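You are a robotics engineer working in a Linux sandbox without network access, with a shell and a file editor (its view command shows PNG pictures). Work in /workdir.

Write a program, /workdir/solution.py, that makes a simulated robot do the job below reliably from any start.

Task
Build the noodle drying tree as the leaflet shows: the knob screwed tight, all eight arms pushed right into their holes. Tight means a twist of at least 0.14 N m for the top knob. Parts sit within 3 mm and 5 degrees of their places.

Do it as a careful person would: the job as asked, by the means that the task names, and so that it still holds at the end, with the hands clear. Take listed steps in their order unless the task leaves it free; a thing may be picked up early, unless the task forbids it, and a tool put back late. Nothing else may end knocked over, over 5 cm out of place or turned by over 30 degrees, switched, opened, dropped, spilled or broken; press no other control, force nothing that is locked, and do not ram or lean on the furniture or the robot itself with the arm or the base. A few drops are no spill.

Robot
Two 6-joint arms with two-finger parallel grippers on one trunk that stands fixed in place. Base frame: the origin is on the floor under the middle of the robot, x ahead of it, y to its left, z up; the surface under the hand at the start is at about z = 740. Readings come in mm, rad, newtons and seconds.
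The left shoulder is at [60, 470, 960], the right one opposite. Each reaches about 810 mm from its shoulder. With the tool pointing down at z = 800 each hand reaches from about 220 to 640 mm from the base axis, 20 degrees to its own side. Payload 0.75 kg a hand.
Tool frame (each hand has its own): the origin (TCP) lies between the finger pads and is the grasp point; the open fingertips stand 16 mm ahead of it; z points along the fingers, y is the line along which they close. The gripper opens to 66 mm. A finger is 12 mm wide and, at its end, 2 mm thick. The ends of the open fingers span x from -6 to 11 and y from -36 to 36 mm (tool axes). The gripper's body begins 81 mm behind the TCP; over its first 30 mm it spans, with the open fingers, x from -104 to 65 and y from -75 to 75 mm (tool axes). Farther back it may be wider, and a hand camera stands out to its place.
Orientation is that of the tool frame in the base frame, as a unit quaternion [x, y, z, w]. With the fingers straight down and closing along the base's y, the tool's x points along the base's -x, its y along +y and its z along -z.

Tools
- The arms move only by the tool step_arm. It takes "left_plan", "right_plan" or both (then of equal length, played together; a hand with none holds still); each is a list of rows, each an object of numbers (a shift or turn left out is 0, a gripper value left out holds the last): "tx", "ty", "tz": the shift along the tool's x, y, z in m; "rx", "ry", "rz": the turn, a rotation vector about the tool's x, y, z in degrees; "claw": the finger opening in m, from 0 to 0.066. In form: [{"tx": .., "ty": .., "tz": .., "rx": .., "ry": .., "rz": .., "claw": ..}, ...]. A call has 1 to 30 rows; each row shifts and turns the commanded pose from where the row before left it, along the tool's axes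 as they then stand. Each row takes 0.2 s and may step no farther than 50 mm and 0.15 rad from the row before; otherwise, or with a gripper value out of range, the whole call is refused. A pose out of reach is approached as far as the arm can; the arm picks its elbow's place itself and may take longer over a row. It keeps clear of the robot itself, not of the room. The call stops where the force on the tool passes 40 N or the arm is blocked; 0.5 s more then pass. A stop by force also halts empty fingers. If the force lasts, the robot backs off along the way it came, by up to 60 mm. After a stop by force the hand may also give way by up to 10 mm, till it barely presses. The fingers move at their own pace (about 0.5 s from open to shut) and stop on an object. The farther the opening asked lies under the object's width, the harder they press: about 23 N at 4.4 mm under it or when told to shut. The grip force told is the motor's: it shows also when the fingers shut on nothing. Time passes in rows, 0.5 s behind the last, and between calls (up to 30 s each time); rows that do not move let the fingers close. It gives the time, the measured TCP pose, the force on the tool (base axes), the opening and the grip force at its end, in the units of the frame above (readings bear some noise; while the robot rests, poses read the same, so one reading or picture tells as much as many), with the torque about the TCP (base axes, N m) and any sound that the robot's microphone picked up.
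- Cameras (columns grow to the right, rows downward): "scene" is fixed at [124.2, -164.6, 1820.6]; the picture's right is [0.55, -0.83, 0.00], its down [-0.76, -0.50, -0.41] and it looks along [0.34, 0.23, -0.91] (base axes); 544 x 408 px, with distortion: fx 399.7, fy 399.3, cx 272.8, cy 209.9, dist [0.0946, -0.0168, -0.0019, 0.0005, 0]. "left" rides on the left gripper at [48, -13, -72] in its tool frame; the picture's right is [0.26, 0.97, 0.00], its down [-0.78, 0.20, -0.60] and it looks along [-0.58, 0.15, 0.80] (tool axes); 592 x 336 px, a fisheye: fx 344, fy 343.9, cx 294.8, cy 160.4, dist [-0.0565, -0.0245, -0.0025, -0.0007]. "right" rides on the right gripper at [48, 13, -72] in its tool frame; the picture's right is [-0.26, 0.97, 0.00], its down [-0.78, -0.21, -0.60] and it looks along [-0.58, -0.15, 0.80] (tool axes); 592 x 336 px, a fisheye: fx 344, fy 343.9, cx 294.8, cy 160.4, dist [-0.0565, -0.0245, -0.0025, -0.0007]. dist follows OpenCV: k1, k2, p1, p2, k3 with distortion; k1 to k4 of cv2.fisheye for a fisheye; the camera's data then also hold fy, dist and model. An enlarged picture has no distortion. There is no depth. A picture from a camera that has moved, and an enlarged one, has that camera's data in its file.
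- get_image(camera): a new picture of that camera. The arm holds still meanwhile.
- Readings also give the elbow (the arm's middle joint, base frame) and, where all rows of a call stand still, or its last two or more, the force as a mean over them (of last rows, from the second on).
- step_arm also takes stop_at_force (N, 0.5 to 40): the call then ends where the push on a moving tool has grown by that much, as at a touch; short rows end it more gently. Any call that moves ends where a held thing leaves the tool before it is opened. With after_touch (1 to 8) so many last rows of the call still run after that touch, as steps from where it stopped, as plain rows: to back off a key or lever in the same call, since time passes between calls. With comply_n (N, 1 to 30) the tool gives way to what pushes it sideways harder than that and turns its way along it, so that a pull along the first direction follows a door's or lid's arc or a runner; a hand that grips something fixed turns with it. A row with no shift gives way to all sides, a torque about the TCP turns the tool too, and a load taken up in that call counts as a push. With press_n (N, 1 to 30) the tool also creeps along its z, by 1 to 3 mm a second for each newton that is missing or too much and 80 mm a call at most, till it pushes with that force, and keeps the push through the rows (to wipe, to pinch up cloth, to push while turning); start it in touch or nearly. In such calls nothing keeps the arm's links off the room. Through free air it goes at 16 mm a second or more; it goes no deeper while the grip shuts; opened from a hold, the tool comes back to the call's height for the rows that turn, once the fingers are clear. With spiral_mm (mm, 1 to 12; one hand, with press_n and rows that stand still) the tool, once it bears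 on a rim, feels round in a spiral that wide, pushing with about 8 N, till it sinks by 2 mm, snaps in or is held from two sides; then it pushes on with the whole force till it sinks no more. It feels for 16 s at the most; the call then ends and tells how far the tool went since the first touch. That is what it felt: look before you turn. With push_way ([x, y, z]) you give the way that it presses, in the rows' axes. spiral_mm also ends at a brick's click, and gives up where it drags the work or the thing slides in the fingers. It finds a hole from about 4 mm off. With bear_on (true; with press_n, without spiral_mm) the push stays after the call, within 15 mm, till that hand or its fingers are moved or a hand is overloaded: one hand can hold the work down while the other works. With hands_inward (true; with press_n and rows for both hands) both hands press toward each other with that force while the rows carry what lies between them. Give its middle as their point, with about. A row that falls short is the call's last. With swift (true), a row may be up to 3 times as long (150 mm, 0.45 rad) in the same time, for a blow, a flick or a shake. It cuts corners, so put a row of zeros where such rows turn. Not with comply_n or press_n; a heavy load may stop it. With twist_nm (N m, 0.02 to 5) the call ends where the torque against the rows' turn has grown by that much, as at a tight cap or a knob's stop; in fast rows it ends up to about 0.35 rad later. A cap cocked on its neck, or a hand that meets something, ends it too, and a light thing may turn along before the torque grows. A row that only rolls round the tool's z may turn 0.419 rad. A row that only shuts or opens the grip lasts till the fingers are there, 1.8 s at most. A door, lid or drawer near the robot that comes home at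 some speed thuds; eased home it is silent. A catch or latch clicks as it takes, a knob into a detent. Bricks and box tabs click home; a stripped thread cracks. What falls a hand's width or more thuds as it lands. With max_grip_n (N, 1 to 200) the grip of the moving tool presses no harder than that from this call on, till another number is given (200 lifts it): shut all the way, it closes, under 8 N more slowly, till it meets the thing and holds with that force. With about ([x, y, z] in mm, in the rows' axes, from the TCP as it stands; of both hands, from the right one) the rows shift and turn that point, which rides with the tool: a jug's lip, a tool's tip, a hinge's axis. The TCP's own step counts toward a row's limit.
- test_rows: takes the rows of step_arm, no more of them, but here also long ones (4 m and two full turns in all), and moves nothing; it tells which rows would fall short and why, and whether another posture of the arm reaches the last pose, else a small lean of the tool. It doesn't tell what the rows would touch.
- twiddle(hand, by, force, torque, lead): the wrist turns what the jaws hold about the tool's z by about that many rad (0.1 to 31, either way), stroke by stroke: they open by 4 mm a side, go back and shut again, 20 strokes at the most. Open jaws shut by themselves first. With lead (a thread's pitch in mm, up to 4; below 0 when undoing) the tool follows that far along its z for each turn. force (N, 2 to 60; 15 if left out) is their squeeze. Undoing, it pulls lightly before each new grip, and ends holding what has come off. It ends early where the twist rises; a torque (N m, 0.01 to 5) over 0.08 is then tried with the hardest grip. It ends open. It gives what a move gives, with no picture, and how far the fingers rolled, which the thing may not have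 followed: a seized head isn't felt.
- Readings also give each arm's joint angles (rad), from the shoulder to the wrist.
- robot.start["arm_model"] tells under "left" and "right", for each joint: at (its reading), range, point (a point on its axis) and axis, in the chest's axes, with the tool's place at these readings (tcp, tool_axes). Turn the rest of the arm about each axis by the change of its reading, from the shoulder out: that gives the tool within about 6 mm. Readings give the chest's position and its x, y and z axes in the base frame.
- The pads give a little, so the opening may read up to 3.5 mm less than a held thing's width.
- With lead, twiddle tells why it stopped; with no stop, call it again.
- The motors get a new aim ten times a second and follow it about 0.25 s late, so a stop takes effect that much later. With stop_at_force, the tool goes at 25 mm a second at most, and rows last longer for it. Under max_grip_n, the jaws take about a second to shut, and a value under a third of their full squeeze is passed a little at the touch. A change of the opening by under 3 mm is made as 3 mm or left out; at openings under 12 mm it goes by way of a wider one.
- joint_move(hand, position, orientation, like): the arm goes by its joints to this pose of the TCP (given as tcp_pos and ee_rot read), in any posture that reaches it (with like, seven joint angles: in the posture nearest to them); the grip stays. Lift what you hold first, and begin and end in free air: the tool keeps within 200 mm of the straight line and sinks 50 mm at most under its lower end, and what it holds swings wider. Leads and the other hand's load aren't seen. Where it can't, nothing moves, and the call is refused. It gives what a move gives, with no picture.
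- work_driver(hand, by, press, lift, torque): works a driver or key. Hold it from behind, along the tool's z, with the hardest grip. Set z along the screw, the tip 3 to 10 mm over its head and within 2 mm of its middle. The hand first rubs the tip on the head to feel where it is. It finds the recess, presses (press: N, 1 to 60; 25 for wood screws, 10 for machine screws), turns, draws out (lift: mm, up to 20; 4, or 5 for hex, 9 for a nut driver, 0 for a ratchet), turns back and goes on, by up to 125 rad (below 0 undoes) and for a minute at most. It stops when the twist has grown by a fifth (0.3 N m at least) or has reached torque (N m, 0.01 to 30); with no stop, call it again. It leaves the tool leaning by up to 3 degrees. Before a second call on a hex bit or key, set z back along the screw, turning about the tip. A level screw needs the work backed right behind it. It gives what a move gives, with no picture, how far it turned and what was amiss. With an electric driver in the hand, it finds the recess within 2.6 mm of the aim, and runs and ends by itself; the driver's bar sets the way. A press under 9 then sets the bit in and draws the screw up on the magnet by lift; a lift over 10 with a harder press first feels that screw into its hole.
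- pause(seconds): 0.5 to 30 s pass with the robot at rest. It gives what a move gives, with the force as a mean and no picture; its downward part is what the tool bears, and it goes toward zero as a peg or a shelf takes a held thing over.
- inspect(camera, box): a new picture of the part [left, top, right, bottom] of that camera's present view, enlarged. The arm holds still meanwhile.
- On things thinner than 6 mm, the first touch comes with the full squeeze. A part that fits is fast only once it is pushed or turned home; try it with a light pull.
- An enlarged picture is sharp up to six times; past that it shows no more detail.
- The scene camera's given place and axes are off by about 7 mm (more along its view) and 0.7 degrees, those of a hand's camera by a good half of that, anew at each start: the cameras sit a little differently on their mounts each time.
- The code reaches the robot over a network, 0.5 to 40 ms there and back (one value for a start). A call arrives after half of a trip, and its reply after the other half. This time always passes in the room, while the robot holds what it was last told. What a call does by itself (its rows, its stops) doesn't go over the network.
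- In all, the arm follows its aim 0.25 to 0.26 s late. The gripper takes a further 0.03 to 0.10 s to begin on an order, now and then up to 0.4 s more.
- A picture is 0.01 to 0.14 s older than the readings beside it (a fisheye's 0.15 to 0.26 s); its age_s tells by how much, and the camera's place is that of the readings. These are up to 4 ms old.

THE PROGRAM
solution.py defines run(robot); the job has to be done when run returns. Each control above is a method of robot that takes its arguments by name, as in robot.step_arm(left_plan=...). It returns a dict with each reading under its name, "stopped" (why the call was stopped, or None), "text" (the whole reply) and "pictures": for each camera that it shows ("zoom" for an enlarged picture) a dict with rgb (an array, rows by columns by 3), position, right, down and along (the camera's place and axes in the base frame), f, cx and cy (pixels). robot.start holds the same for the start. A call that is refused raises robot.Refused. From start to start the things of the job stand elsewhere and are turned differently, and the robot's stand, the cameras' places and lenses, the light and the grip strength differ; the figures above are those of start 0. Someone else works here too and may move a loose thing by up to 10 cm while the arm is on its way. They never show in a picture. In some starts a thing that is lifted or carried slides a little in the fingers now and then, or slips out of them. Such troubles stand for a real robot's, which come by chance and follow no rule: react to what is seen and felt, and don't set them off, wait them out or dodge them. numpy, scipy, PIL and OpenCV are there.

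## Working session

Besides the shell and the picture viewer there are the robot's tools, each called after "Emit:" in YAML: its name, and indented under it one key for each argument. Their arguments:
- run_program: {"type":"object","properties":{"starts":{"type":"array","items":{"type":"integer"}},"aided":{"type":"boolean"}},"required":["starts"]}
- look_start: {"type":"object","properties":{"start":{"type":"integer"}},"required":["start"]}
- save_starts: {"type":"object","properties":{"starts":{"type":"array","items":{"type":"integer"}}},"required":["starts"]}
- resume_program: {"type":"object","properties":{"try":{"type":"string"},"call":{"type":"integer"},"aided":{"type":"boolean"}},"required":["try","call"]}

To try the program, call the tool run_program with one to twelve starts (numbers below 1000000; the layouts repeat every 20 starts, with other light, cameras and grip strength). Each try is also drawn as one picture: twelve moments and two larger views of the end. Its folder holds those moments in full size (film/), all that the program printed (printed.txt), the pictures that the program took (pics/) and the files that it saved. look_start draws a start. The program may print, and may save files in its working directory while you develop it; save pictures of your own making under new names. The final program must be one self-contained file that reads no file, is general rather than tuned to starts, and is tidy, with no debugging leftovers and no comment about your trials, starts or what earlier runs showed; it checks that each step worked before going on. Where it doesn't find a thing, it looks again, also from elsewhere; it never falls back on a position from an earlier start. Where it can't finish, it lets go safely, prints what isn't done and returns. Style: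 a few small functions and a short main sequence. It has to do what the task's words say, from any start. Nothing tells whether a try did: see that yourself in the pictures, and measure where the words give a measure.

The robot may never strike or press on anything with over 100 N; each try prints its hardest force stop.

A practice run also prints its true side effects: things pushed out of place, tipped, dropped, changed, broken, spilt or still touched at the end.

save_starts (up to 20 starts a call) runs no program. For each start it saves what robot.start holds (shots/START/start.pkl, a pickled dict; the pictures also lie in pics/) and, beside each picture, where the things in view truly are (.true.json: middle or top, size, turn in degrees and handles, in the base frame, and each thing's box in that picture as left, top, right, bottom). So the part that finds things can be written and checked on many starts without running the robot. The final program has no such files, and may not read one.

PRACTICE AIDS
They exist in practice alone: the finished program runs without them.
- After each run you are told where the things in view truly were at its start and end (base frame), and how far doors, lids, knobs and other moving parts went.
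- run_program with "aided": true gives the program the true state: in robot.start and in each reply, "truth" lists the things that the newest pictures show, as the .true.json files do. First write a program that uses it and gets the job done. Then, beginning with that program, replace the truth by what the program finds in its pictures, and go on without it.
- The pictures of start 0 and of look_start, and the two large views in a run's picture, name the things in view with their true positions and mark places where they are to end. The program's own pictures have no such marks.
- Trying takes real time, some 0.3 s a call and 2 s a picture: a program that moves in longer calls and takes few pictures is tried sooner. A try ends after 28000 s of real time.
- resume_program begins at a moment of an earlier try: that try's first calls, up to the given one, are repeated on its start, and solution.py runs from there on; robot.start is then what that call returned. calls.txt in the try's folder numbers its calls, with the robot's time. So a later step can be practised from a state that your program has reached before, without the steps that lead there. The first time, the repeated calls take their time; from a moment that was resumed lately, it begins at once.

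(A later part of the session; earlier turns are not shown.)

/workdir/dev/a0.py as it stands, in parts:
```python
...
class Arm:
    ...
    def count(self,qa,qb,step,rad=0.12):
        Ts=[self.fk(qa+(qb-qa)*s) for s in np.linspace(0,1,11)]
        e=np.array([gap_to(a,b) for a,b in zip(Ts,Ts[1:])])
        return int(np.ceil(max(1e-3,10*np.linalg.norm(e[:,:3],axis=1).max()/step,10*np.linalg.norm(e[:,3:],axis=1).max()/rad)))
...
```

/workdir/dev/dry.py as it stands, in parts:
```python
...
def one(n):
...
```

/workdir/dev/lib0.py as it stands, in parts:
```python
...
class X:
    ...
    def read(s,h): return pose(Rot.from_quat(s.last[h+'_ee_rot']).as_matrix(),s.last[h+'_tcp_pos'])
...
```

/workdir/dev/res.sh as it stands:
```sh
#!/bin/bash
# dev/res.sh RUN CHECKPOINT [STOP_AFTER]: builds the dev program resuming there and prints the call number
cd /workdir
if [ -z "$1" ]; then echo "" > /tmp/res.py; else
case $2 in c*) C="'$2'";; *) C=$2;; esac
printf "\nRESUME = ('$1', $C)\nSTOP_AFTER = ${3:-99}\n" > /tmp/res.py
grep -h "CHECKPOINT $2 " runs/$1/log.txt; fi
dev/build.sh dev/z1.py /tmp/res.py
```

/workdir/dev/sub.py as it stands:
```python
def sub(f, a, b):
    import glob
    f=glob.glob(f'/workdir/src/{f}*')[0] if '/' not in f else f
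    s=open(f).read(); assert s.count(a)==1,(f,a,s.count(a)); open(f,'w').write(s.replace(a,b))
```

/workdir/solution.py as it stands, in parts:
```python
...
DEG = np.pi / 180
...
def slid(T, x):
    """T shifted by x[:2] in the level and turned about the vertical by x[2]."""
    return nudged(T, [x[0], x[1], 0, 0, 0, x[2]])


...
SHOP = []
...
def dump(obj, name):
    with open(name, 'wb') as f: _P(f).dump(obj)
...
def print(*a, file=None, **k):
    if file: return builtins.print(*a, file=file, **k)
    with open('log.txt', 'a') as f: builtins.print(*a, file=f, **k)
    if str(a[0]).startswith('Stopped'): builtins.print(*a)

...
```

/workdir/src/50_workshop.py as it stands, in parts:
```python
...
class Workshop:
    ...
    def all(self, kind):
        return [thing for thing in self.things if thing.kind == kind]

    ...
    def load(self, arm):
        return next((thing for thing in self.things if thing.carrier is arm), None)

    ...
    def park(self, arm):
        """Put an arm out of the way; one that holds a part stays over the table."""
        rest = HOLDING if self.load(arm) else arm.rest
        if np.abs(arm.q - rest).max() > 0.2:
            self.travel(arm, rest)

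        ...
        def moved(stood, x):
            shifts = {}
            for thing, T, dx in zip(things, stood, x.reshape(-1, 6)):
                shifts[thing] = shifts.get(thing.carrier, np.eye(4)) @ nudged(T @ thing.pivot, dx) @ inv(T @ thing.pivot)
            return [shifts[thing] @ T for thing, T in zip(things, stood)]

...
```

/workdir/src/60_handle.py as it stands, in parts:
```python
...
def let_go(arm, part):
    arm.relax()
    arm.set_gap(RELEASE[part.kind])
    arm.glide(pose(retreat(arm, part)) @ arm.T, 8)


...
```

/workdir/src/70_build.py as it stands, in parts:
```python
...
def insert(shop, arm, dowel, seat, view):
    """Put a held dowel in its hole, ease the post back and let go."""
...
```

```bash
cd /workdir; python3 - <<'EOF'
import sys; sys.path.insert(0,'dev')
from sub import sub
sub('70', '''    """After trouble: note what has left a hand, and see whether the base has moved."""''', '''    """After trouble: note what has left a hand, clear the empty hands away, and see whether the base has moved."""''')
sub('70', '''            let_go(arm, part)
    if shop.all('base') and''', '''            let_go(arm, part)
    for arm in shop.left, shop.right:
        if not shop.load(arm):
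            with suppress(Trouble):
                shop.park(arm)
    if shop.all('base') and''')
EOF
time STOP=1 python3 dev/dry.py 2>&1 | cut -c1-230
```

```text
0: cpu 52 moves 404 looks 181 swings 184 lpo lpo llo lda lsh lre lwa lkn rdo rdo ldo rdo rdo rdo ldo rdo rdo ldo (35/0/0.5) rdo (35/-0/0.3) last: ['done last check of the arms']
   spot [563.44  56.13 756.  ] -> [413.44  86.13 756.  ] L 522 R 659 []
1: cpu 55 moves 417 looks 186 swings 188 lpo lkn lpo llo lda lsh lre lwa lkn rdo ldo rdo rdo ldo rdo rdo rdo ldo rdo (45/-15/0.5) rdo (35/-0/0.3) last: ['done last check of the arms']
   spot [557.14 122.33 756.  ] -> [377.14 122.33 756.  ] L 471 R 672 ['knob']
2: cpu 51 moves 397 looks 184 swings 182 lpo rpo llo lda lsh lre lwa lkn rkn rdo rdo ldo rdo rdo rdo rdo rdo (35/0/0.3) rdo (35/-15/0.4) last: ['done last check of the arms']
   spot [470.8  -38.22 756.  ] -> [340.8  -48.22 756.  ] L 589 R 507 []
3: cpu 55 moves 387 looks 179 swings 176 lpo lpo llo lda lsh lre lwa lkn rdo ldo rdo rdo rdo ldo rdo rdo (35/-0/0.3) rdo (35/-30/0.4) last: ['done last check of the arms']
   spot [438.43  76.74 756.  ] -> [338.43  66.74 756.  ] L 490 R 605 []
4: cpu 52 moves 395 looks 180 swings 180 lpo lpo llo lda lsh lre lwa lkn ldo rdo rdo ldo rdo rdo rdo ldo rdo (45/-45/0.5) rdo (35/-0/0.3) last: ['done last check of the arms']
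   spot [479.26  84.26 756.  ] -> [339.26  64.26 756.  ] L 493 R 603 []
5: cpu 53 moves 401 looks 184 swings 186 lpo rpo llo lda lsh lre lwa lkn rkn rdo rdo ldo rdo rdo rdo rdo rdo (35/0/0.4) rdo (45/-30/0.5) last: ['done last check of the arms']
   spot [491.14 -71.6  756.  ] -> [381.14 -71.6  756.  ] L 630 R 512 []
6: cpu 52 moves 394 looks 180 swings 178 lpo lpo llo lda lsh lre lwa lkn ldo rdo rdo ldo rdo rdo rdo ldo rdo (45/-15/0.5) rdo (35/-0/0.3) last: ['done last check of the arms']
   spot [509.52  65.15 756.  ] -> [379.52  95.15 756.  ] L 493 R 649 []
7: cpu 52 moves 411 looks 185 swings 194 lpo rpo llo lda lsh lre lwa lkn rkn rdo rdo ldo rdo rdo rdo rdo rdo ldo (35/0/0.3) rdo (35/-0/0.3) last: ['done last check of the arms']
   spot [579.28  -8.18 756.  ] -> [359.28 -48.18 756.  ] L 598 R 517 []
8: cpu 56 moves 393 looks 184 swings 178 lpo rpo llo lda lsh lre lwa lkn rkn rdo rdo rdo rdo rdo ldo rdo rdo (35/-0/0.4) rdo (45/-15/0.4) last: ['done last check of the arms']
   spot [495.88 -92.81 756.  ] -> [365.88 -82.81 756.  ] L 632 R 493 []
9: cpu 54 moves 391 looks 180 swings 176 lpo lpo llo lda lsh lre lwa lkn rdo rdo rdo ldo rdo rdo rdo ldo rdo (35/-0/0.3) rdo (35/-0/0.3) last: ['done last check of the arms']
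   spot [479.88  17.34 756.  ] -> [339.88  27.34 756.  ] L 524 R 571 []
10: cpu 54 moves 392 looks 180 swings 178 lpo lpo llo lda lsh lre lwa lkn rdo ldo rdo rdo rdo rdo rdo ldo rdo (35/-0/0.3) rdo (35/-0/0.3) last: ['done last check of the arms']
   spot [450.67  21.41 756.  ] -> [350.67  71.41 756.  ] L 493 R 615 []
11: cpu 60 moves 397 looks 180 swings 182 lpo lpo llo lda lsh lre lwa lkn rdo rdo rdo ldo rdo rdo rdo ldo rdo (35/-15/0.3) rdo (35/-0/0.3) last: ['done last check of the arms']
   spot [458.12   2.26 756.  ] -> [338.12  32.26 756.  ] L 519 R 574 []
12: cpu 51 moves 394 looks 180 swings 179 lpo lpo llo lda lsh lre lwa lkn rdo rdo rdo ldo rdo rdo rdo ldo rdo (35/-15/0.3) rdo (35/-0/0.3) last: ['done last check of the arms']
   spot [589.7   33.78 756.  ] -> [369.7   53.78 756.  ] L 519 R 608 []
13: cpu 52 moves 390 looks 180 swings 174 lpo lpo llo lda lsh lre lwa lkn rdo rdo rdo ldo rdo rdo rdo ldo rdo (35/-15/0.3) rdo (35/-0/0.3) last: ['done last check of the arms']
   spot [499.75  35.97 756.  ] -> [369.75  45.97 756.  ] L 525 R 602 []
14: cpu 49 moves 404 looks 181 swings 184 lpo lpo llo lda lsh lre lwa lkn rdo rdo ldo rdo rdo rdo ldo rdo rdo ldo (35/0/0.4) rdo (35/-0/0.3) last: ['done last check of the arms']
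   spot [508.58  19.88 756.  ] -> [378.58  59.88 756.  ] L 519 R 618 []
15: cpu 50 moves 394 looks 180 swings 179 lpo lpo llo lda lsh lre lwa lkn rdo rdo ldo rdo rdo rdo rdo rdo ldo (35/0/0.3) rdo (35/-0/0.3) last: ['done last check of the arms']
   spot [426.07  32.97 756.  ] -> [336.07  42.97 756.  ] L 509 R 583 []
16: cpu 54 moves 411 looks 186 swings 189 lpo lpo llo lda lsh lre lwa lkn lkn rdo rdo ldo rdo rdo rdo ldo rdo rdo ldo (35/0/0.4) rdo (35/-0/0.3) last: ['done last check of the arms']
   spot [501.14  38.31 756.  ] -> [391.14  58.31 756.  ] L 528 R 624 []
17: cpu 55 moves 410 looks 182 swings 184 lpo lpo llo lda lsh lre lwa lkn rdo ldo rdo rdo ldo rdo rdo rdo ldo rdo (45/-15/0.4) rdo ldo (45/0/0.4) last: ['done last check of the arms']
   spot [517.66  74.33 756.  ] -> [417.66  84.33 756.  ] L 526 R 660 []
18: cpu 50 moves 396 looks 180 swings 181 lpo lpo llo lda lsh lre lwa lkn rdo rdo ldo rdo rdo rdo rdo rdo ldo (35/0/0.3) rdo (35/-0/0.3) last: ['done last check of the arms']
   spot [480.71  32.21 756.  ] -> [370.71  52.21 756.  ] L 521 R 608 []
19: cpu 55 moves 401 looks 184 swings 186 lpo rpo llo lda lsh lre lwa lkn rkn rdo rdo ldo rdo rdo rdo rdo rdo (35/0/0.3) rdo (35/-15/0.4) last: ['done last check of the arms']
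   spot [441.31 -40.31 756.  ] -> [341.31 -50.31 756.  ] L 591 R 505 []
real	9m5.963s
user	17m41.828s
sys	0m1.118s
```

```bash
cd /workdir; cp -r src bak/src13; cat > dev/dry2.py <<'EOF'
# dry runs with the base ending off its target and the parts a little elsewhere
exec(open('/workdir/dev/dry.py').read().split("if __name__")[0])
_drag = drag
def drag(shop, shift):
    _drag(shop, shift); b = shop['base']; b.T = slid(b.T, np.r_[RNG.uniform(-12, 12, 2), RNG.uniform(-7, 7) * DEG])
def job(a):
    global RNG
    n, seed = a; RNG = np.random.default_rng(100 * seed + n); r = one(n)
    if '!' in r: dump(SHOP[0], f'/tmp/fail{n}_{seed}.pkl')
    return f'seed {seed} ' + r
if __name__ == '__main__':
    for seed in map(int, sys.argv[1].split(',')):
        for n in [int(a) for a in sys.argv[2:]] or range(20): print(job((n, seed)), flush=True)
EOF
dev/res.sh; python3 - <<'EOF'
import re
s=open('/workdir/solution.py').read()
print('RESUME' in s, s.count('\n'))
EOF
(STOP=1 nice -n 19 python3 dev/dry2.py 1,2,3 > /tmp/dry2.txt 2>&1 &)
```

```text
2355 solution.py
True 2355
```

Emit:
run_program:
  starts: [120,122,124,125,126,127,128,130,133,134,136,138]

```text
start 120: the program ran to its end; ended at 955 s after 490 calls; force stops 0; side effects: none; picture: runs/099_start120/film.png
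truly, at the start (base frame, mm): weighted tree base middle [566.0, 55.0, 756.0], turned -13.0 degrees; square post middle [538.0, 475.0, 765.0], turned -90.0 degrees; long sleeve middle [599.0, 385.0, 798.0], turned 36.0 degrees; dark hub middle [385.0, 378.0, 757.0], turned -66.0 degrees; short sleeve middle [701.0, 406.0, 755.0], turned 93.0 degrees; red hub middle [394.0, 221.0, 758.0], turned 139.0 degrees; thick washer middle [524.0, 355.0, 752.0], turned -26.0 degrees; dowel arm middle [544.0, -85.0, 762.0], turned 1.0 degrees; dowel arm middle [544.0, -120.0, 762.0], turned 1.0 degrees; dowel arm middle [545.0, -155.0, 762.0], turned 1.0 degrees; dowel arm middle [545.0, -190.0, 762.0], turned 1.0 degrees; dowel arm middle [545.0, -225.0, 762.0], turned 1.0 degrees; dowel arm middle [546.0, -260.0, 762.0], turned 1.0 degrees; dowel arm middle [546.0, -295.0, 762.0], turned 1.0 degrees; dowel arm middle [546.0, -330.0, 762.0], turned 1.0 degrees; top knob middle [505.0, 283.0, 762.0], turned -111.0 degrees
truly, at the end (base frame, mm): weighted tree base middle [431.0, 86.0, 756.0], turned -15.0 degrees; square post middle [431.0, 85.0, 863.0], turned -105.0 degrees; long sleeve middle [599.0, 385.0, 798.0], turned 36.0 degrees; dark hub middle [385.0, 378.0, 757.0], turned -66.0 degrees; short sleeve middle [701.0, 406.0, 755.0], turned 93.0 degrees; red hub middle [394.0, 221.0, 758.0], turned 139.0 degrees; thick washer middle [524.0, 355.0, 752.0], turned -26.0 degrees; dowel arm middle [544.0, -85.0, 762.0], turned 1.0 degrees; dowel arm middle [544.0, -120.0, 762.0], turned 1.0 degrees; dowel arm middle [545.0, -155.0, 762.0], turned 1.0 degrees; dowel arm middle [545.0, -190.0, 762.0], turned 1.0 degrees; dowel arm middle [545.0, -225.0, 762.0], turned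 1.0 degrees; dowel arm middle [546.0, -260.0, 762.0], turned 1.0 degrees; dowel arm middle [546.0, -295.0, 762.0], turned 1.0 degrees; dowel arm middle [546.0, -330.0, 762.0], turned 1.0 degrees; top knob middle [505.0, 283.0, 762.0], turned -111.0 degrees
Stopped: it did not work out in many tries. Not done: long sleeve, dark hub, short sleeve, red hub, washer, knob, arm, arm, arm, arm, arm, arm, arm, arm, last check of the arms.

start 122: the program ran to its end; ended at 2583 s after 1391 calls; force stops 0; side effects: none; picture: runs/099_start122/film.png
truly, at the start (base frame, mm): weighted tree base middle [467.0, -35.0, 756.0], turned 72.0 degrees; square post middle [438.0, 375.0, 765.0], turned -90.0 degrees; long sleeve middle [430.0, 330.0, 798.0], turned 83.0 degrees; dark hub middle [321.0, 304.0, 760.0], turned -16.0 degrees; short sleeve middle [602.0, 277.0, 760.0], turned -127.0 degrees; red hub middle [455.0, 229.0, 760.0], turned -88.0 degrees; thick washer middle [506.0, 312.0, 752.0], turned 109.0 degrees; dowel arm middle [421.0, -182.0, 762.0], turned -7.0 degrees; dowel arm middle [417.0, -217.0, 762.0], turned -7.0 degrees; dowel arm middle [413.0, -252.0, 762.0], turned -7.0 degrees; dowel arm middle [409.0, -286.0, 762.0], turned -7.0 degrees; dowel arm middle [405.0, -321.0, 762.0], turned -7.0 degrees; dowel arm middle [401.0, -356.0, 762.0], turned -7.0 degrees; dowel arm middle [397.0, -391.0, 762.0], turned -7.0 degrees; dowel arm middle [393.0, -425.0, 762.0], turned -7.0 degrees; top knob middle [465.0, 161.0, 762.0], turned -179.0 degrees
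truly, at the end (base frame, mm): weighted tree base middle [338.0, -41.0, 756.0], turned 69.0 degrees; long sleeve middle [339.0, -42.0, 822.0], turned -36.0 degrees; dark hub middle [339.0, -42.0, 884.0], turned -21.0 degrees; short sleeve middle [339.0, -42.0, 916.0], turned -140.0 degrees; red hub middle [339.0, -42.0, 948.0], turned 162.0 degrees; thick washer middle [339.0, -42.0, 965.0], turned 112.0 degrees; dowel arm middle [414.0, -73.0, 881.0], turned -23.0 degrees; dowel arm middle [369.0, 35.0, 881.0], turned -111.0 degrees; dowel arm middle [311.0, -118.0, 881.0], turned -110.0 degrees; dowel arm middle [263.0, -13.0, 881.0], turned 159.0 degrees; dowel arm middle [412.0, -5.0, 945.0], turned 27.0 degrees; dowel arm middle [378.0, -115.0, 945.0], turned -62.0 degrees; dowel arm middle [303.0, 31.0, 945.0], turned 117.0 degrees; dowel arm middle [266.0, -79.0, 945.0], turned -153.0 degrees; top knob middle [340.0, -42.0, 984.0], turned 80.0 degrees

start 124: the program ran to its end; ended at 2651 s after 1472 calls; force stops 0; side effects: none; picture: runs/099_start124/film.png
truly, at the start (base frame, mm): weighted tree base middle [475.0, 81.0, 756.0], turned -72.0 degrees; square post middle [438.0, 475.0, 765.0], turned -90.0 degrees; long sleeve middle [534.0, 373.0, 798.0], turned 19.0 degrees; dark hub middle [347.0, 398.0, 760.0], turned -56.0 degrees; short sleeve middle [603.0, 213.0, 760.0], turned -155.0 degrees; red hub middle [347.0, 259.0, 760.0], turned -84.0 degrees; thick washer middle [457.0, 528.0, 744.0], turned 23.0 degrees; dowel arm middle [478.0, -88.0, 762.0], turned 1.0 degrees; dowel arm middle [479.0, -123.0, 762.0], turned 1.0 degrees; dowel arm middle [479.0, -158.0, 762.0], turned 1.0 degrees; dowel arm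 middle [480.0, -193.0, 762.0], turned 1.0 degrees; dowel arm middle [481.0, -228.0, 762.0], turned 1.0 degrees; dowel arm middle [481.0, -263.0, 762.0], turned 1.0 degrees; dowel arm middle [482.0, -298.0, 762.0], turned 1.0 degrees; dowel arm middle [482.0, -333.0, 762.0], turned 1.0 degrees; top knob middle [487.0, 323.0, 762.0], turned -6.0 degrees
truly, at the end (base frame, mm): weighted tree base middle [344.0, 70.0, 756.0], turned -65.0 degrees; long sleeve middle [344.0, 69.0, 822.0], turned -110.0 degrees; dark hub middle [343.0, 69.0, 884.0], turned -155.0 degrees; short sleeve middle [344.0, 69.0, 916.0], turned -41.0 degrees; red hub middle [344.0, 68.0, 948.0], turned 27.0 degrees; thick washer middle [344.0, 68.0, 965.0], turned 37.0 degrees; dowel arm middle [418.0, 102.0, 881.0], turned -156.0 degrees; dowel arm middle [379.0, -5.0, 881.0], turned 116.0 degrees; dowel arm middle [310.0, 144.0, 881.0], turned 114.0 degrees; dowel arm middle [270.0, 34.0, 881.0], turned 25.0 degrees; dowel arm middle [422.0, 42.0, 945.0], turned -18.0 degrees; dowel arm middle [371.0, 146.0, 945.0], turned 71.0 degrees; dowel arm middle [319.0, -10.0, 945.0], turned 73.0 degrees; dowel arm middle [266.0, 93.0, 945.0], turned 162.0 degrees; top knob middle [344.0, 68.0, 984.0], turned -38.0 degrees; hub board middle [435.0, 361.0, 751.0], turned -90.0 degrees

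start 125: the program ran to its end; ended at 2661 s after 1480 calls; force stops 0; side effects: none; picture: runs/099_start125/film.png
truly, at the start (base frame, mm): weighted tree base middle [491.0, -72.0, 756.0], turned -112.0 degrees; square post middle [489.0, 333.0, 765.0], turned -96.0 degrees; long sleeve middle [563.0, 236.0, 798.0], turned 134.0 degrees; dark hub middle [361.0, 263.0, 760.0], turned 1.0 degrees; short sleeve middle [704.0, 217.0, 760.0], turned -168.0 degrees; red hub middle [506.0, 151.0, 760.0], turned 5.0 degrees; thick washer middle [483.0, 243.0, 752.0], turned -96.0 degrees; dowel arm middle [508.0, -219.0, 762.0], turned 1.0 degrees; dowel arm middle [509.0, -254.0, 762.0], turned 1.0 degrees; dowel arm middle [510.0, -289.0, 762.0], turned 1.0 degrees; dowel arm middle [511.0, -324.0, 762.0], turned 1.0 degrees; dowel arm middle [512.0, -359.0, 762.0], turned 1.0 degrees; dowel arm middle [513.0, -394.0, 762.0], turned 1.0 degrees; dowel arm middle [514.0, -429.0, 762.0], turned 1.0 degrees; dowel arm middle [514.0, -464.0, 762.0], turned 1.0 degrees; top knob middle [474.0, 75.0, 762.0], turned 83.0 degrees
truly, at the end (base frame, mm): weighted tree base middle [384.0, -70.0, 756.0], turned -116.0 degrees; long sleeve middle [384.0, -70.0, 822.0], turned 39.0 degrees; dark hub middle [384.0, -70.0, 884.0], turned -27.0 degrees; short sleeve middle [385.0, -70.0, 916.0], turned -123.0 degrees; red hub middle [385.0, -70.0, 948.0], turned 65.0 degrees; thick washer middle [385.0, -70.0, 965.0], turned 138.0 degrees; dowel arm middle [457.0, -107.0, 881.0], turned -28.0 degrees; dowel arm middle [420.0, 4.0, 881.0], turned 64.0 degrees; dowel arm middle [349.0, -143.0, 881.0], turned 65.0 degrees; dowel arm middle [312.0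, -32.0, 881.0], turned 153.0 degrees; dowel arm middle [462.0, -40.0, 945.0], turned 22.0 degrees; dowel arm middle [414.0, -147.0, 945.0], turned -70.0 degrees; dowel arm middle [357.0, 8.0, 945.0], turned -70.0 degrees; dowel arm middle [309.0, -99.0, 945.0], turned 21.0 degrees; top knob middle [385.0, -70.0, 984.0], turned 137.0 degrees

start 126: the program ran to its end; ended at 2645 s after 1435 calls; force stops 0; side effects: none; picture: runs/099_start126/film.png
truly, at the start (base frame, mm): weighted tree base middle [504.0, 71.0, 756.0], turned -163.0 degrees; square post middle [527.0, 486.0, 765.0], turned -99.0 degrees; long sleeve middle [598.0, 394.0, 798.0], turned -136.0 degrees; dark hub middle [402.0, 442.0, 760.0], turned 166.0 degrees; short sleeve middle [648.0, 232.0, 755.0], turned 77.0 degrees; red hub middle [366.0, 308.0, 760.0], turned -142.0 degrees; thick washer middle [534.0, 379.0, 752.0], turned -118.0 degrees; dowel arm middle [481.0, -83.0, 762.0], turned 9.0 degrees; dowel arm middle [487.0, -117.0, 762.0], turned 9.0 degrees; dowel arm middle [493.0, -152.0, 762.0], turned 9.0 degrees; dowel arm middle [498.0, -186.0, 762.0], turned 9.0 degrees; dowel arm middle [504.0, -221.0, 762.0], turned 9.0 degrees; dowel arm middle [510.0, -255.0, 762.0], turned 9.0 degrees; dowel arm middle [515.0, -290.0, 762.0], turned 9.0 degrees; dowel arm middle [521.0, -325.0, 762.0], turned 9.0 degrees; top knob middle [457.0, 241.0, 762.0], turned 40.0 degrees
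truly, at the end (base frame, mm): weighted tree base middle [377.0, 108.0, 756.0], turned -158.0 degrees; square post middle [377.0, 108.0, 863.0], turned -159.0 degrees; long sleeve middle [378.0, 108.0, 822.0], turned -87.0 degrees; dark hub middle [377.0, 108.0, 884.0], turned -159.0 degrees; short sleeve middle [378.0, 108.0, 916.0], turned 22.0 degrees; red hub middle [377.0, 107.0, 948.0], turned -67.0 degrees; thick washer middle [378.0, 107.0, 965.0], turned -129.0 degrees; dowel arm middle [453.0, 139.0, 881.0], turned -158.0 degrees; dowel arm middle [407.0, 32.0, 881.0], turned 111.0 degrees; dowel arm middle [349.0, 184.0, 881.0], turned 110.0 degrees; dowel arm middle [301.0, 78.0, 881.0], turned 21.0 degrees; dowel arm middle [455.0, 77.0, 945.0], turned -21.0 degrees; dowel arm middle [410.0, 183.0, 945.0], turned 66.0 degrees; dowel arm middle [347.0, 31.0, 945.0], turned 68.0 degrees; dowel arm middle [302.0, 138.0, 945.0], turned 158.0 degrees; top knob middle [377.0, 107.0, 984.0], turned 19.0 degrees

start 127: the program ran to its end; ended at 2790 s after 1540 calls; force stops 0; side effects: none; picture: runs/099_start127/film.png
truly, at the start (base frame, mm): weighted tree base middle [572.0, -11.0, 756.0], turned 144.0 degrees; square post middle [487.0, 390.0, 765.0], turned -90.0 degrees; long sleeve middle [367.0, 349.0, 798.0], turned 87.0 degrees; dark hub middle [431.0, 260.0, 760.0], turned 168.0 degrees; short sleeve middle [654.0, 261.0, 760.0], turned 123.0 degrees; red hub middle [383.0, 126.0, 759.0], turned 163.0 degrees; thick washer middle [513.0, 324.0, 752.0], turned -22.0 degrees; dowel arm middle [488.0, -175.0, 762.0], turned 1.0 degrees; dowel arm middle [489.0, -210.0, 762.0], turned 1.0 degrees; dowel arm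 middle [490.0, -245.0, 762.0], turned 1.0 degrees; dowel arm middle [490.0, -280.0, 762.0], turned 1.0 degrees; dowel arm middle [491.0, -315.0, 762.0], turned 1.0 degrees; dowel arm middle [491.0, -350.0, 762.0], turned 1.0 degrees; dowel arm middle [492.0, -385.0, 762.0], turned 1.0 degrees; dowel arm middle [492.0, -420.0, 762.0], turned 1.0 degrees; top knob middle [505.0, 176.0, 762.0], turned 38.0 degrees
truly, at the end (base frame, mm): weighted tree base middle [360.0, -59.0, 756.0], turned 145.0 degrees; long sleeve middle [360.0, -59.0, 822.0], turned 99.0 degrees; dark hub middle [361.0, -59.0, 884.0], turned 55.0 degrees; short sleeve middle [361.0, -60.0, 916.0], turned 176.0 degrees; red hub middle [362.0, -59.0, 948.0], turned -124.0 degrees; thick washer middle [362.0, -60.0, 965.0], turned -23.0 degrees; dowel arm middle [428.0, -108.0, 881.0], turned 143.0 degrees; dowel arm middle [409.0, 7.0, 881.0], turned 54.0 degrees; dowel arm middle [315.0, -127.0, 881.0], turned 56.0 degrees; dowel arm middle [295.0, -11.0, 881.0], turned 144.0 degrees; dowel arm middle [443.0, -46.0, 945.0], turned 9.0 degrees; dowel arm middle [379.0, -139.0, 945.0], turned -78.0 degrees; dowel arm middle [346.0, 21.0, 945.0], turned -79.0 degrees; dowel arm middle [282.0, -77.0, 945.0], turned 13.0 degrees; top knob middle [362.0, -60.0, 984.0], turned -64.0 degrees

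start 128: the program ran to its end; ended at 2803 s after 1527 calls; force stops 0; side effects: none; picture: runs/099_start128/film.png
truly, at the start (base frame, mm): weighted tree base middle [488.0, -94.0, 756.0], turned -2.0 degrees; square post middle [494.0, 324.0, 765.0], turned -82.0 degrees; long sleeve middle [589.0, 242.0, 798.0], turned 173.0 degrees; dark hub middle [386.0, 245.0, 760.0], turned 158.0 degrees; short sleeve middle [593.0, 85.0, 768.0], turned -144.0 degrees; red hub middle [413.0, 141.0, 760.0], turned 156.0 degrees; thick washer middle [507.0, 193.0, 752.0], turned 90.0 degrees; dowel arm middle [532.0, -231.0, 762.0], turned -6.0 degrees; dowel arm middle [528.0, -266.0, 762.0], turned -6.0 degrees; dowel arm middle [525.0, -301.0, 762.0], turned -6.0 degrees; dowel arm middle [521.0, -336.0, 762.0], turned -6.0 degrees; dowel arm middle [517.0, -371.0, 762.0], turned -6.0 degrees; dowel arm middle [514.0, -405.0, 762.0], turned -6.0 degrees; dowel arm middle [510.0, -440.0, 762.0], turned -6.0 degrees; dowel arm middle [506.0, -475.0, 762.0], turned -6.0 degrees; top knob middle [449.0, 58.0, 762.0], turned 105.0 degrees
truly, at the end (base frame, mm): weighted tree base middle [371.0, -77.0, 756.0], turned 4.0 degrees; square post middle [371.0, -77.0, 863.0], turned -175.0 degrees; long sleeve middle [371.0, -77.0, 822.0], turned 90.0 degrees; dark hub middle [371.0, -77.0, 884.0], turned 95.0 degrees; short sleeve middle [371.0, -77.0, 916.0], turned -151.0 degrees; red hub middle [371.0, -78.0, 948.0], turned -173.0 degrees; thick washer middle [370.0, -77.0, 965.0], turned 116.0 degrees; dowel arm middle [453.0, -70.0, 881.0], turned 5.0 degrees; dowel arm middle [379.0, -159.0, 881.0], turned 96.0 degrees; dowel arm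 middle [363.0, 4.0, 881.0], turned 95.0 degrees; dowel arm middle [289.0, -84.0, 881.0], turned 5.0 degrees; dowel arm middle [435.0, -130.0, 945.0], turned -39.0 degrees; dowel arm middle [423.0, -14.0, 945.0], turned -130.0 degrees; dowel arm middle [323.0, -143.0, 945.0], turned 55.0 degrees; dowel arm middle [305.0, -28.0, 945.0], turned 143.0 degrees; top knob middle [371.0, -78.0, 984.0], turned 41.0 degrees

start 130: the program ran to its end; ended at 2652 s after 1480 calls; force stops 0; side effects: none; picture: runs/099_start130/film.png
truly, at the start (base frame, mm): weighted tree base middle [445.0, 25.0, 756.0], turned 40.0 degrees; square post middle [400.0, 454.0, 765.0], turned -82.0 degrees; long sleeve middle [504.0, 357.0, 798.0], turned 50.0 degrees; dark hub middle [385.0, 341.0, 760.0], turned 88.0 degrees; short sleeve middle [533.0, 214.0, 768.0], turned -24.0 degrees; red hub middle [288.0, 206.0, 758.0], turned 17.0 degrees; thick washer middle [470.0, 417.0, 752.0], turned 35.0 degrees; dowel arm middle [449.0, -136.0, 762.0], turned 3.0 degrees; dowel arm middle [451.0, -171.0, 762.0], turned 3.0 degrees; dowel arm middle [453.0, -206.0, 762.0], turned 3.0 degrees; dowel arm middle [454.0, -241.0, 762.0], turned 3.0 degrees; dowel arm middle [456.0, -275.0, 762.0], turned 3.0 degrees; dowel arm middle [457.0, -310.0, 762.0], turned 3.0 degrees; dowel arm middle [459.0, -345.0, 762.0], turned 3.0 degrees; dowel arm middle [461.0, -380.0, 762.0], turned 3.0 degrees; top knob middle [359.0, 231.0, 762.0], turned -119.0 degrees
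truly, at the end (base frame, mm): weighted tree base middle [347.0, 66.0, 756.0], turned 35.0 degrees; long sleeve middle [348.0, 66.0, 822.0], turned 98.0 degrees; dark hub middle [348.0, 66.0, 884.0], turned 124.0 degrees; short sleeve middle [348.0, 65.0, 916.0], turned -50.0 degrees; red hub middle [348.0, 65.0, 948.0], turned 127.0 degrees; thick washer middle [349.0, 65.0, 965.0], turned 53.0 degrees; dowel arm middle [415.0, 112.0, 881.0], turned -146.0 degrees; dowel arm middle [394.0, -2.0, 881.0], turned 124.0 degrees; dowel arm middle [302.0, 133.0, 881.0], turned 125.0 degrees; dowel arm middle [281.0, 19.0, 881.0], turned 35.0 degrees; dowel arm middle [430.0, 53.0, 945.0], turned -8.0 degrees; dowel arm middle [360.0, 146.0, 945.0], turned -98.0 degrees; dowel arm middle [336.0, -16.0, 945.0], turned -99.0 degrees; dowel arm middle [267.0, 76.0, 945.0], turned 173.0 degrees; top knob middle [349.0, 65.0, 984.0], turned -119.0 degrees; hub board middle [413.0, 340.0, 751.0], turned -82.0 degrees

start 133: the program ran to its end; ended at 3381 s after 1633 calls; force stops 0; side effects: none; picture: runs/099_start133/film.png
truly, at the start (base frame, mm): weighted tree base middle [497.0, 37.0, 756.0], turned 91.0 degrees; square post middle [500.0, 427.0, 765.0], turned -90.0 degrees; long sleeve middle [613.0, 327.0, 798.0], turned -35.0 degrees; dark hub middle [370.0, 340.0, 760.0], turned -125.0 degrees; short sleeve middle [568.0, 243.0, 768.0], turned 93.0 degrees; red hub middle [404.0, 171.0, 760.0], turned -166.0 degrees; thick washer middle [526.0, 306.0, 752.0], turned 113.0 degrees; dowel arm middle [447.0, -129.0, 762.0], turned -10.0 degrees; dowel arm middle [441.0, -164.0, 762.0], turned -10.0 degrees; dowel arm middle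 [435.0, -198.0, 762.0], turned -10.0 degrees; dowel arm middle [429.0, -233.0, 762.0], turned -10.0 degrees; dowel arm middle [423.0, -267.0, 762.0], turned -10.0 degrees; dowel arm middle [417.0, -302.0, 762.0], turned -10.0 degrees; dowel arm middle [411.0, -336.0, 762.0], turned -10.0 degrees; dowel arm middle [405.0, -371.0, 762.0], turned -10.0 degrees; top knob middle [519.0, 189.0, 762.0], turned -77.0 degrees
truly, at the end (base frame, mm): weighted tree base middle [358.0, 47.0, 756.0], turned 95.0 degrees; long sleeve middle [358.0, 46.0, 822.0], turned -3.0 degrees; dark hub middle [358.0, 46.0, 884.0], turned -86.0 degrees; short sleeve middle [358.0, 46.0, 916.0], turned 39.0 degrees; red hub middle [359.0, 46.0, 948.0], turned -83.0 degrees; thick washer middle [359.0, 47.0, 965.0], turned 5.0 degrees; dowel arm middle [440.0, 53.0, 881.0], turned 4.0 degrees; dowel arm middle [365.0, -35.0, 881.0], turned 95.0 degrees; dowel arm middle [353.0, 128.0, 881.0], turned 94.0 degrees; dowel arm middle [276.0, 40.0, 881.0], turned -175.0 degrees; dowel arm middle [392.0, -90.0, 744.0], turned -9.0 degrees; dowel arm middle [399.0, 90.0, 833.0], turned -103.0 degrees; dowel arm middle [310.0, -19.0, 945.0], turned -126.0 degrees; top knob middle [359.0, 46.0, 984.0], turned -94.0 degrees
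Stopped: it did not work out in many tries. Not done: arm, last check of the arms.

start 134: the program ran to its end; ended at 2961 s after 1641 calls; force stops 0; side effects: none; picture: runs/099_start134/film.png
truly, at the start (base frame, mm): weighted tree base middle [507.0, 22.0, 756.0], turned -16.0 degrees; square post middle [481.0, 436.0, 765.0], turned -91.0 degrees; long sleeve middle [496.0, 314.0, 798.0], turned -80.0 degrees; dark hub middle [332.0, 354.0, 758.0], turned 69.0 degrees; short sleeve middle [753.0, 333.0, 760.0], turned -6.0 degrees; red hub middle [357.0, 205.0, 760.0], turned 73.0 degrees; thick washer middle [512.0, 381.0, 752.0], turned -81.0 degrees; dowel arm middle [542.0, -134.0, 762.0], turned -8.0 degrees; dowel arm middle [537.0, -168.0, 762.0], turned -8.0 degrees; dowel arm middle [531.0, -203.0, 762.0], turned -8.0 degrees; dowel arm middle [526.0, -237.0, 762.0], turned -8.0 degrees; dowel arm middle [521.0, -272.0, 762.0], turned -8.0 degrees; dowel arm middle [516.0, -307.0, 762.0], turned -8.0 degrees; dowel arm middle [511.0, -341.0, 762.0], turned -8.0 degrees; dowel arm middle [506.0, -376.0, 762.0], turned -8.0 degrees; top knob middle [508.0, 202.0, 762.0], turned -142.0 degrees
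truly, at the end (base frame, mm): weighted tree base middle [389.0, 64.0, 756.0], turned -14.0 degrees; square post middle [390.0, 64.0, 863.0], turned -103.0 degrees; long sleeve middle [389.0, 64.0, 822.0], turned 161.0 degrees; dark hub middle [390.0, 64.0, 884.0], turned -104.0 degrees; short sleeve middle [390.0, 64.0, 916.0], turned -126.0 degrees; red hub middle [390.0, 63.0, 948.0], turned 168.0 degrees; thick washer middle [390.0, 63.0, 965.0], turned 154.0 degrees; dowel arm middle [469.0, 43.0, 881.0], turned 165.0 degrees; dowel arm middle [410.0, 143.0, 881.0], turned 75.0 degrees; dowel arm middle [372.0, -16.0, 881.0], turned 77.0 degrees; dowel arm middle [311.0, 84.0, 881.0], turned -15.0 degrees; dowel arm middle [462.0, 107.0, 944.0], turned 31.0 degrees; dowel arm middle [437.0, -4.0, 945.0], turned 125.0 degrees; dowel arm middle [344.0, 132.0, 945.0], turned -56.0 degrees; dowel arm middle [322.0, 19.0, 945.0], turned 33.0 degrees; top knob middle [391.0, 63.0, 984.0], turned -150.0 degrees

start 136: the program ran to its end; ended at 2637 s after 1444 calls; force stops 0; side effects: none; picture: runs/099_start136/film.png
truly, at the start (base frame, mm): weighted tree base middle [499.0, 37.0, 756.0], turned 59.0 degrees; square post middle [488.0, 425.0, 765.0], turned -90.0 degrees; long sleeve middle [496.0, 473.0, 790.0], turned -175.0 degrees; dark hub middle [568.0, 373.0, 760.0], turned 178.0 degrees; short sleeve middle [664.0, 206.0, 760.0], turned -12.0 degrees; red hub middle [534.0, 221.0, 760.0], turned -34.0 degrees; thick washer middle [380.0, 365.0, 752.0], turned -95.0 degrees; dowel arm middle [509.0, -129.0, 762.0], turned -5.0 degrees; dowel arm middle [506.0, -164.0, 762.0], turned -5.0 degrees; dowel arm middle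 [503.0, -199.0, 762.0], turned -5.0 degrees; dowel arm middle [500.0, -234.0, 762.0], turned -5.0 degrees; dowel arm middle [497.0, -269.0, 762.0], turned -5.0 degrees; dowel arm middle [495.0, -304.0, 762.0], turned -5.0 degrees; dowel arm middle [492.0, -339.0, 762.0], turned -5.0 degrees; dowel arm middle [489.0, -373.0, 762.0], turned -5.0 degrees; top knob middle [304.0, 111.0, 754.0], turned -18.0 degrees
truly, at the end (base frame, mm): weighted tree base middle [388.0, 58.0, 756.0], turned 57.0 degrees; long sleeve middle [389.0, 58.0, 822.0], turned -153.0 degrees; dark hub middle [389.0, 58.0, 884.0], turned 147.0 degrees; short sleeve middle [389.0, 58.0, 916.0], turned -17.0 degrees; red hub middle [389.0, 58.0, 948.0], turned -122.0 degrees; thick washer middle [388.0, 58.0, 965.0], turned 130.0 degrees; dowel arm middle [457.0, 14.0, 881.0], turned 147.0 degrees; dowel arm middle [433.0, 128.0, 881.0], turned 57.0 degrees; dowel arm middle [344.0, -10.0, 881.0], turned 57.0 degrees; dowel arm middle [321.0, 104.0, 881.0], turned 146.0 degrees; dowel arm middle [469.0, 76.0, 945.0], turned 12.0 degrees; dowel arm middle [408.0, -22.0, 945.0], turned 103.0 degrees; dowel arm middle [370.0, 138.0, 945.0], turned -77.0 degrees; dowel arm middle [309.0, 39.0, 945.0], turned -167.0 degrees; top knob middle [389.0, 58.0, 984.0], turned 110.0 degrees

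start 138: the program ran to its end; ended at 2497 s after 1409 calls; force stops 0; side effects: none; picture: runs/099_start138/film.png
truly, at the start (base frame, mm): weighted tree base middle [485.0, 31.0, 756.0], turned -121.0 degrees; square post middle [488.0, 425.0, 765.0], turned -90.0 degrees; long sleeve middle [517.0, 340.0, 798.0], turned 70.0 degrees; dark hub middle [358.0, 335.0, 760.0], turned 130.0 degrees; short sleeve middle [633.0, 163.0, 760.0], turned 6.0 degrees; red hub middle [418.0, 197.0, 760.0], turned -147.0 degrees; thick washer middle [487.0, 465.0, 750.0], turned -178.0 degrees; dowel arm middle [464.0, -120.0, 762.0], turned 5.0 degrees; dowel arm middle [467.0, -155.0, 762.0], turned 5.0 degrees; dowel arm middle [470.0, -190.0, 762.0], turned 5.0 degrees; dowel arm middle [474.0, -225.0, 762.0], turned 5.0 degrees; dowel arm middle [477.0, -260.0, 762.0], turned 5.0 degrees; dowel arm middle [480.0, -295.0, 762.0], turned 5.0 degrees; dowel arm middle [484.0, -329.0, 762.0], turned 5.0 degrees; dowel arm middle [487.0, -364.0, 762.0], turned 5.0 degrees; top knob middle [522.0, 225.0, 762.0], turned 149.0 degrees
truly, at the end (base frame, mm): weighted tree base middle [393.0, 56.0, 756.0], turned -120.0 degrees; long sleeve middle [393.0, 56.0, 822.0], turned 117.0 degrees; dark hub middle [393.0, 56.0, 884.0], turned 149.0 degrees; short sleeve middle [393.0, 56.0, 916.0], turned 96.0 degrees; red hub middle [394.0, 55.0, 948.0], turned -121.0 degrees; thick washer middle [393.0, 55.0, 964.0], turned 36.0 degrees; dowel arm middle [463.0, 14.0, 881.0], turned 149.0 degrees; dowel arm middle [435.0, 126.0, 881.0], turned 59.0 degrees; dowel arm middle [351.0, -14.0, 881.0], turned 59.0 degrees; dowel arm middle [324.0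, 99.0, 881.0], turned 148.0 degrees; dowel arm middle [474.0, 77.0, 945.0], turned -165.0 degrees; dowel arm middle [415.0, -25.0, 945.0], turned 105.0 degrees; dowel arm middle [376.0, 137.0, 945.0], turned -78.0 degrees; dowel arm middle [314.0, 36.0, 945.0], turned 14.0 degrees; top knob middle [393.0, 55.0, 984.0], turned 143.0 degrees
```

```bash
cd /workdir; cat runs/099_start120/log.txt | cut -c1-200 | head -70; echo ------; cat /tmp/dry2.txt | grep -B2 '!' | cut -c1-200; grep -c seed /tmp/dry2.txt
```

```text
[78 t128 c8] sweep [576.57 362.06 744.  ]
survey [('parts board', [531.0, 362.0, 744.0]), ('dowel board', [543.0, -207.0, 744.0]), ('base', [563.0, 55.0, 756.0]), ('post', [534.0, 477.0, 766.0]), ('red hub', [390.0, 222.0, 758.0]), ('dark hub
CHECKPOINT 1 at call 105 t=177 cpu=40
       fit locate post 0.83 d [0.17 0.5  0.22] [-0.08 -0.03  0.12]
[109 t211 c40] locate post [533.82 477.75 765.81] z[1. 0. 0.] yaw 90.1 
[109 t211 c40] take post left lean 68 h -39 open 30 at [533.82 477.75 765.81]
       fit take post 0.90 d [0.02 0.62 0.26] [-0.26  0.19  0.09]
     gap 12.9 miss [ 0.46  0.   -0.28] [ 0.14 -0.04 -0.01]
       fit sight base 0.64 d [-1.49  1.51 -0.12] [0.   0.   0.16] | post 0.56 d [-1.09  0.65 -0.98] [-0.13  0.05 -0.56]
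       fit sight base 0.73 d [-1.07  1.77 -0.34] [ 0.   -0.    0.16] | post 0.78 d [-0.34  0.87 -0.82] [-0.32  0.11 -2.01]
       fit sight base 0.69 d [ 0.32  0.01 -0.08] [-0.   -0.    0.07] | post 0.69 d [ 0.08 -0.1  -0.33] [ 0.07 -0.07 -0.19]
     wiggle from 21.6
       fit see_on_post base 0.70 d [ 0.77 -0.33  0.  ] [ 0.    0.   -0.26] | post 0.70 d [ 0.73 -0.45 -0.54] [ 0.   -0.    1.52]
       fit see_on_post base 0.70 d [ 1.27 -0.47  0.  ] [-0.   0.  -0.3] | post 0.73 d [ 1.42 -0.8  -0.66] [ 0.  -0.   2.1]
       fit see_on_post base 0.70 d [-0.01  0.05  0.  ] [-0.   -0.   -0.01] | post 0.73 d [0.01 0.   0.03] [0.   0.   0.11]
[165 t311 c44] seated post True [0. 0. 0.] 
CHECKPOINT 2 at call 165 t=311 cpu=44
       fit locate_base base 0.63 d [0.04 0.23 0.07] [-0.46  0.08 -0.18]
[169 t316 c46] base [563.49  56.85 756.07] z[0. 0. 1.] yaw 76.6 
     spot [-150   30    0] []
[169 t316 c47] take post left lean 68 h -42 open 30 at [563.49  56.85 862.57]
       fit take post 0.90 d [ 0.51  0.07 -0.  ] [ 0.03  0.02 -1.89]
     gap 12.9 miss [-1.61  0.    0.61] [ 0.62  0.73 -0.15]
       fit locate_base base 0.72 d [-0.12  0.21  0.48] [-0.22 -0.04  0.02]
[192 t361 c50] base [429.28  87.09 756.55] z[-0.  0.  1.] yaw 75.0 
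     spot [-10   0   0] []
[192 t361 c50] take post left lean 68 h -42 open 30 at [429.28  87.09 863.05]
       fit take post 0.75 d [-10.08   1.29  -0.03] [-0.07 -0.34  4.37]
Trying again: the post has moved.
     at counted>move_tree>drag>pick>take
       fit locate_base base 0.72 d [-0.12  0.09  0.26] [-0.01  0.1  -0.  ]
[208 t395 c53] base [428.51  87.3  756.81] z[0. 0. 1.] yaw 75.0 
       fit locate_base base 0.73 d [-0.06  0.02  0.03] [ 0.04  0.15 -0.02]
[212 t400 c55] base [428.31  87.26 756.84] z[ 0. -0.  1.] yaw 75.0 
     spot [-20 -10   0] []
[212 t400 c55] take post left lean 68 h -42 open 30 at [428.31  87.26 863.34]
       fit take post 0.77 d [-9.06  1.12 -0.03] [-0.06 -0.3   4.33]
Trying again: the post has moved.
     at counted>move_tree>drag>pick>take
       fit locate_base base 0.72 d [-0.07  0.04  0.08] [ 0.03  0.14 -0.01]
[228 t434 c59] base [428.39  87.37 756.92] z[ 0. -0.  1.] yaw 75.0 
       fit locate_base base 0.73 d [-0.05  0.01 -0.02] [ 0.04  0.16 -0.02]
[232 t440 c61] base [428.42  87.56 756.9 ] z[ 0. -0.  1.] yaw 75.0 
     spot [-20 -10   0] []
[232 t440 c61] take post left lean 68 h -42 open 30 at [428.42  87.56 863.4 ]
       fit take post 0.75 d [-9.27  0.91 -0.03] [-0.07 -0.3   4.37]
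Trying again: the post has moved.
     at counted>move_tree>drag>pick>take
       fit locate_base base 0.72 d [-0.01 -0.02 -0.13] [ 0.08  0.17 -0.01]
[248 t474 c64] base [428.48  87.5  756.78] z[ 0. -0.  1.] yaw 75.0 
       fit locate_base base 0.72 d [-0.06  0.02  0.02] [ 0.04  0.15 -0.02]
[252 t479 c66] base [428.46  87.55 756.79] z[ 0. -0.  1.] yaw 75.0 
     spot [-20 -10   0] []
[252 t479 c66] take post left lean 68 h -42 open 30 at [428.46  87.55 863.29]
       fit take post 0.78 d [-9.68  0.94 -0.03] [-0.05 -0.33  4.86]
Trying again: the post has moved.
     at counted>move_tree>drag>pick>take
       fit locate_base base 0.72 d [-0.05  0.01 -0.  ] [ 0.04  0.16 -0.02]
[268 t514 c69] base [428.42  87.37 756.79] z[ 0. -0.  1.] yaw 75.0 
       fit locate_base base 0.72 d [-0.04 -0.   -0.06] [ 0.07  0.16 -0.01]
[272 t519 c71] base [428.4   87.41 756.73] z[ 0. -0.  1.] yaw 75.0 
     spot [-20 -10   0] []
[272 t519 c71] take post left lean 68 h -42 open 30 at [428.4   87.41 863.23]
       fit take post 0.78 d [-8.8   1.24 -0.03] [-0.07 -0.28  4.02]
Trying again: the post has moved.
     at counted>move_tree>drag>pick>take
       fit locate_base base 0.72 d [-0.09  0.05  0.1 ] [ 0.03  0.16 -0.02]
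[288 t553 c75] base [428.34  87.34 756.84] z[ 0. -0.  1.] yaw 75.0 
       fit locate_base base 0.72 d [-0.04  0.01 -0.02] [ 0.06  0.14 -0.01]
[292 t558 c77] base [428.57  87.24 756.81] z[ 0. -0.  1.] yaw 75.0 
------
seed 1 16: cpu 75 moves 143 looks 52 swings 64 lpo lpo llo lda lsh lre lwa last: ['done washer']
   spot [501.14  38.31 756.  ] -> [391.14  58.31 756.  ] L 528 R 624 []
   1x !Trying again: no hand can take the knob.
   1x !  at mount>fetch>pick>choose_hand
   1x !!Hopeless('stop')
seed 1 17: cpu 37 moves 200 looks 68 swings 90 lpo lpo lpo llo lda lsh lre lwa lkn rdo last: ['done knob']
   spot [517.66  74.33 756.  ] -> [417.66  84.33 756.  ] L 526 R 660 []
   1x !Trying again: the dowel cannot change hands.
   1x !  at mount>seat_part>hand_over
   1x !!Hopeless('stop')
--
seed 3 16: cpu 77 moves 165 looks 56 swings 74 lpo lpo lpo lpo llo lda lsh lre lwa last: ['done washer']
   spot [501.14  38.31 756.  ] -> [391.14  58.31 756.  ] L 528 R 624 []
   1x !Trying again: no hand can take the knob.
   1x !  at mount>fetch>pick>choose_hand
   1x !!Hopeless('stop')
60
```

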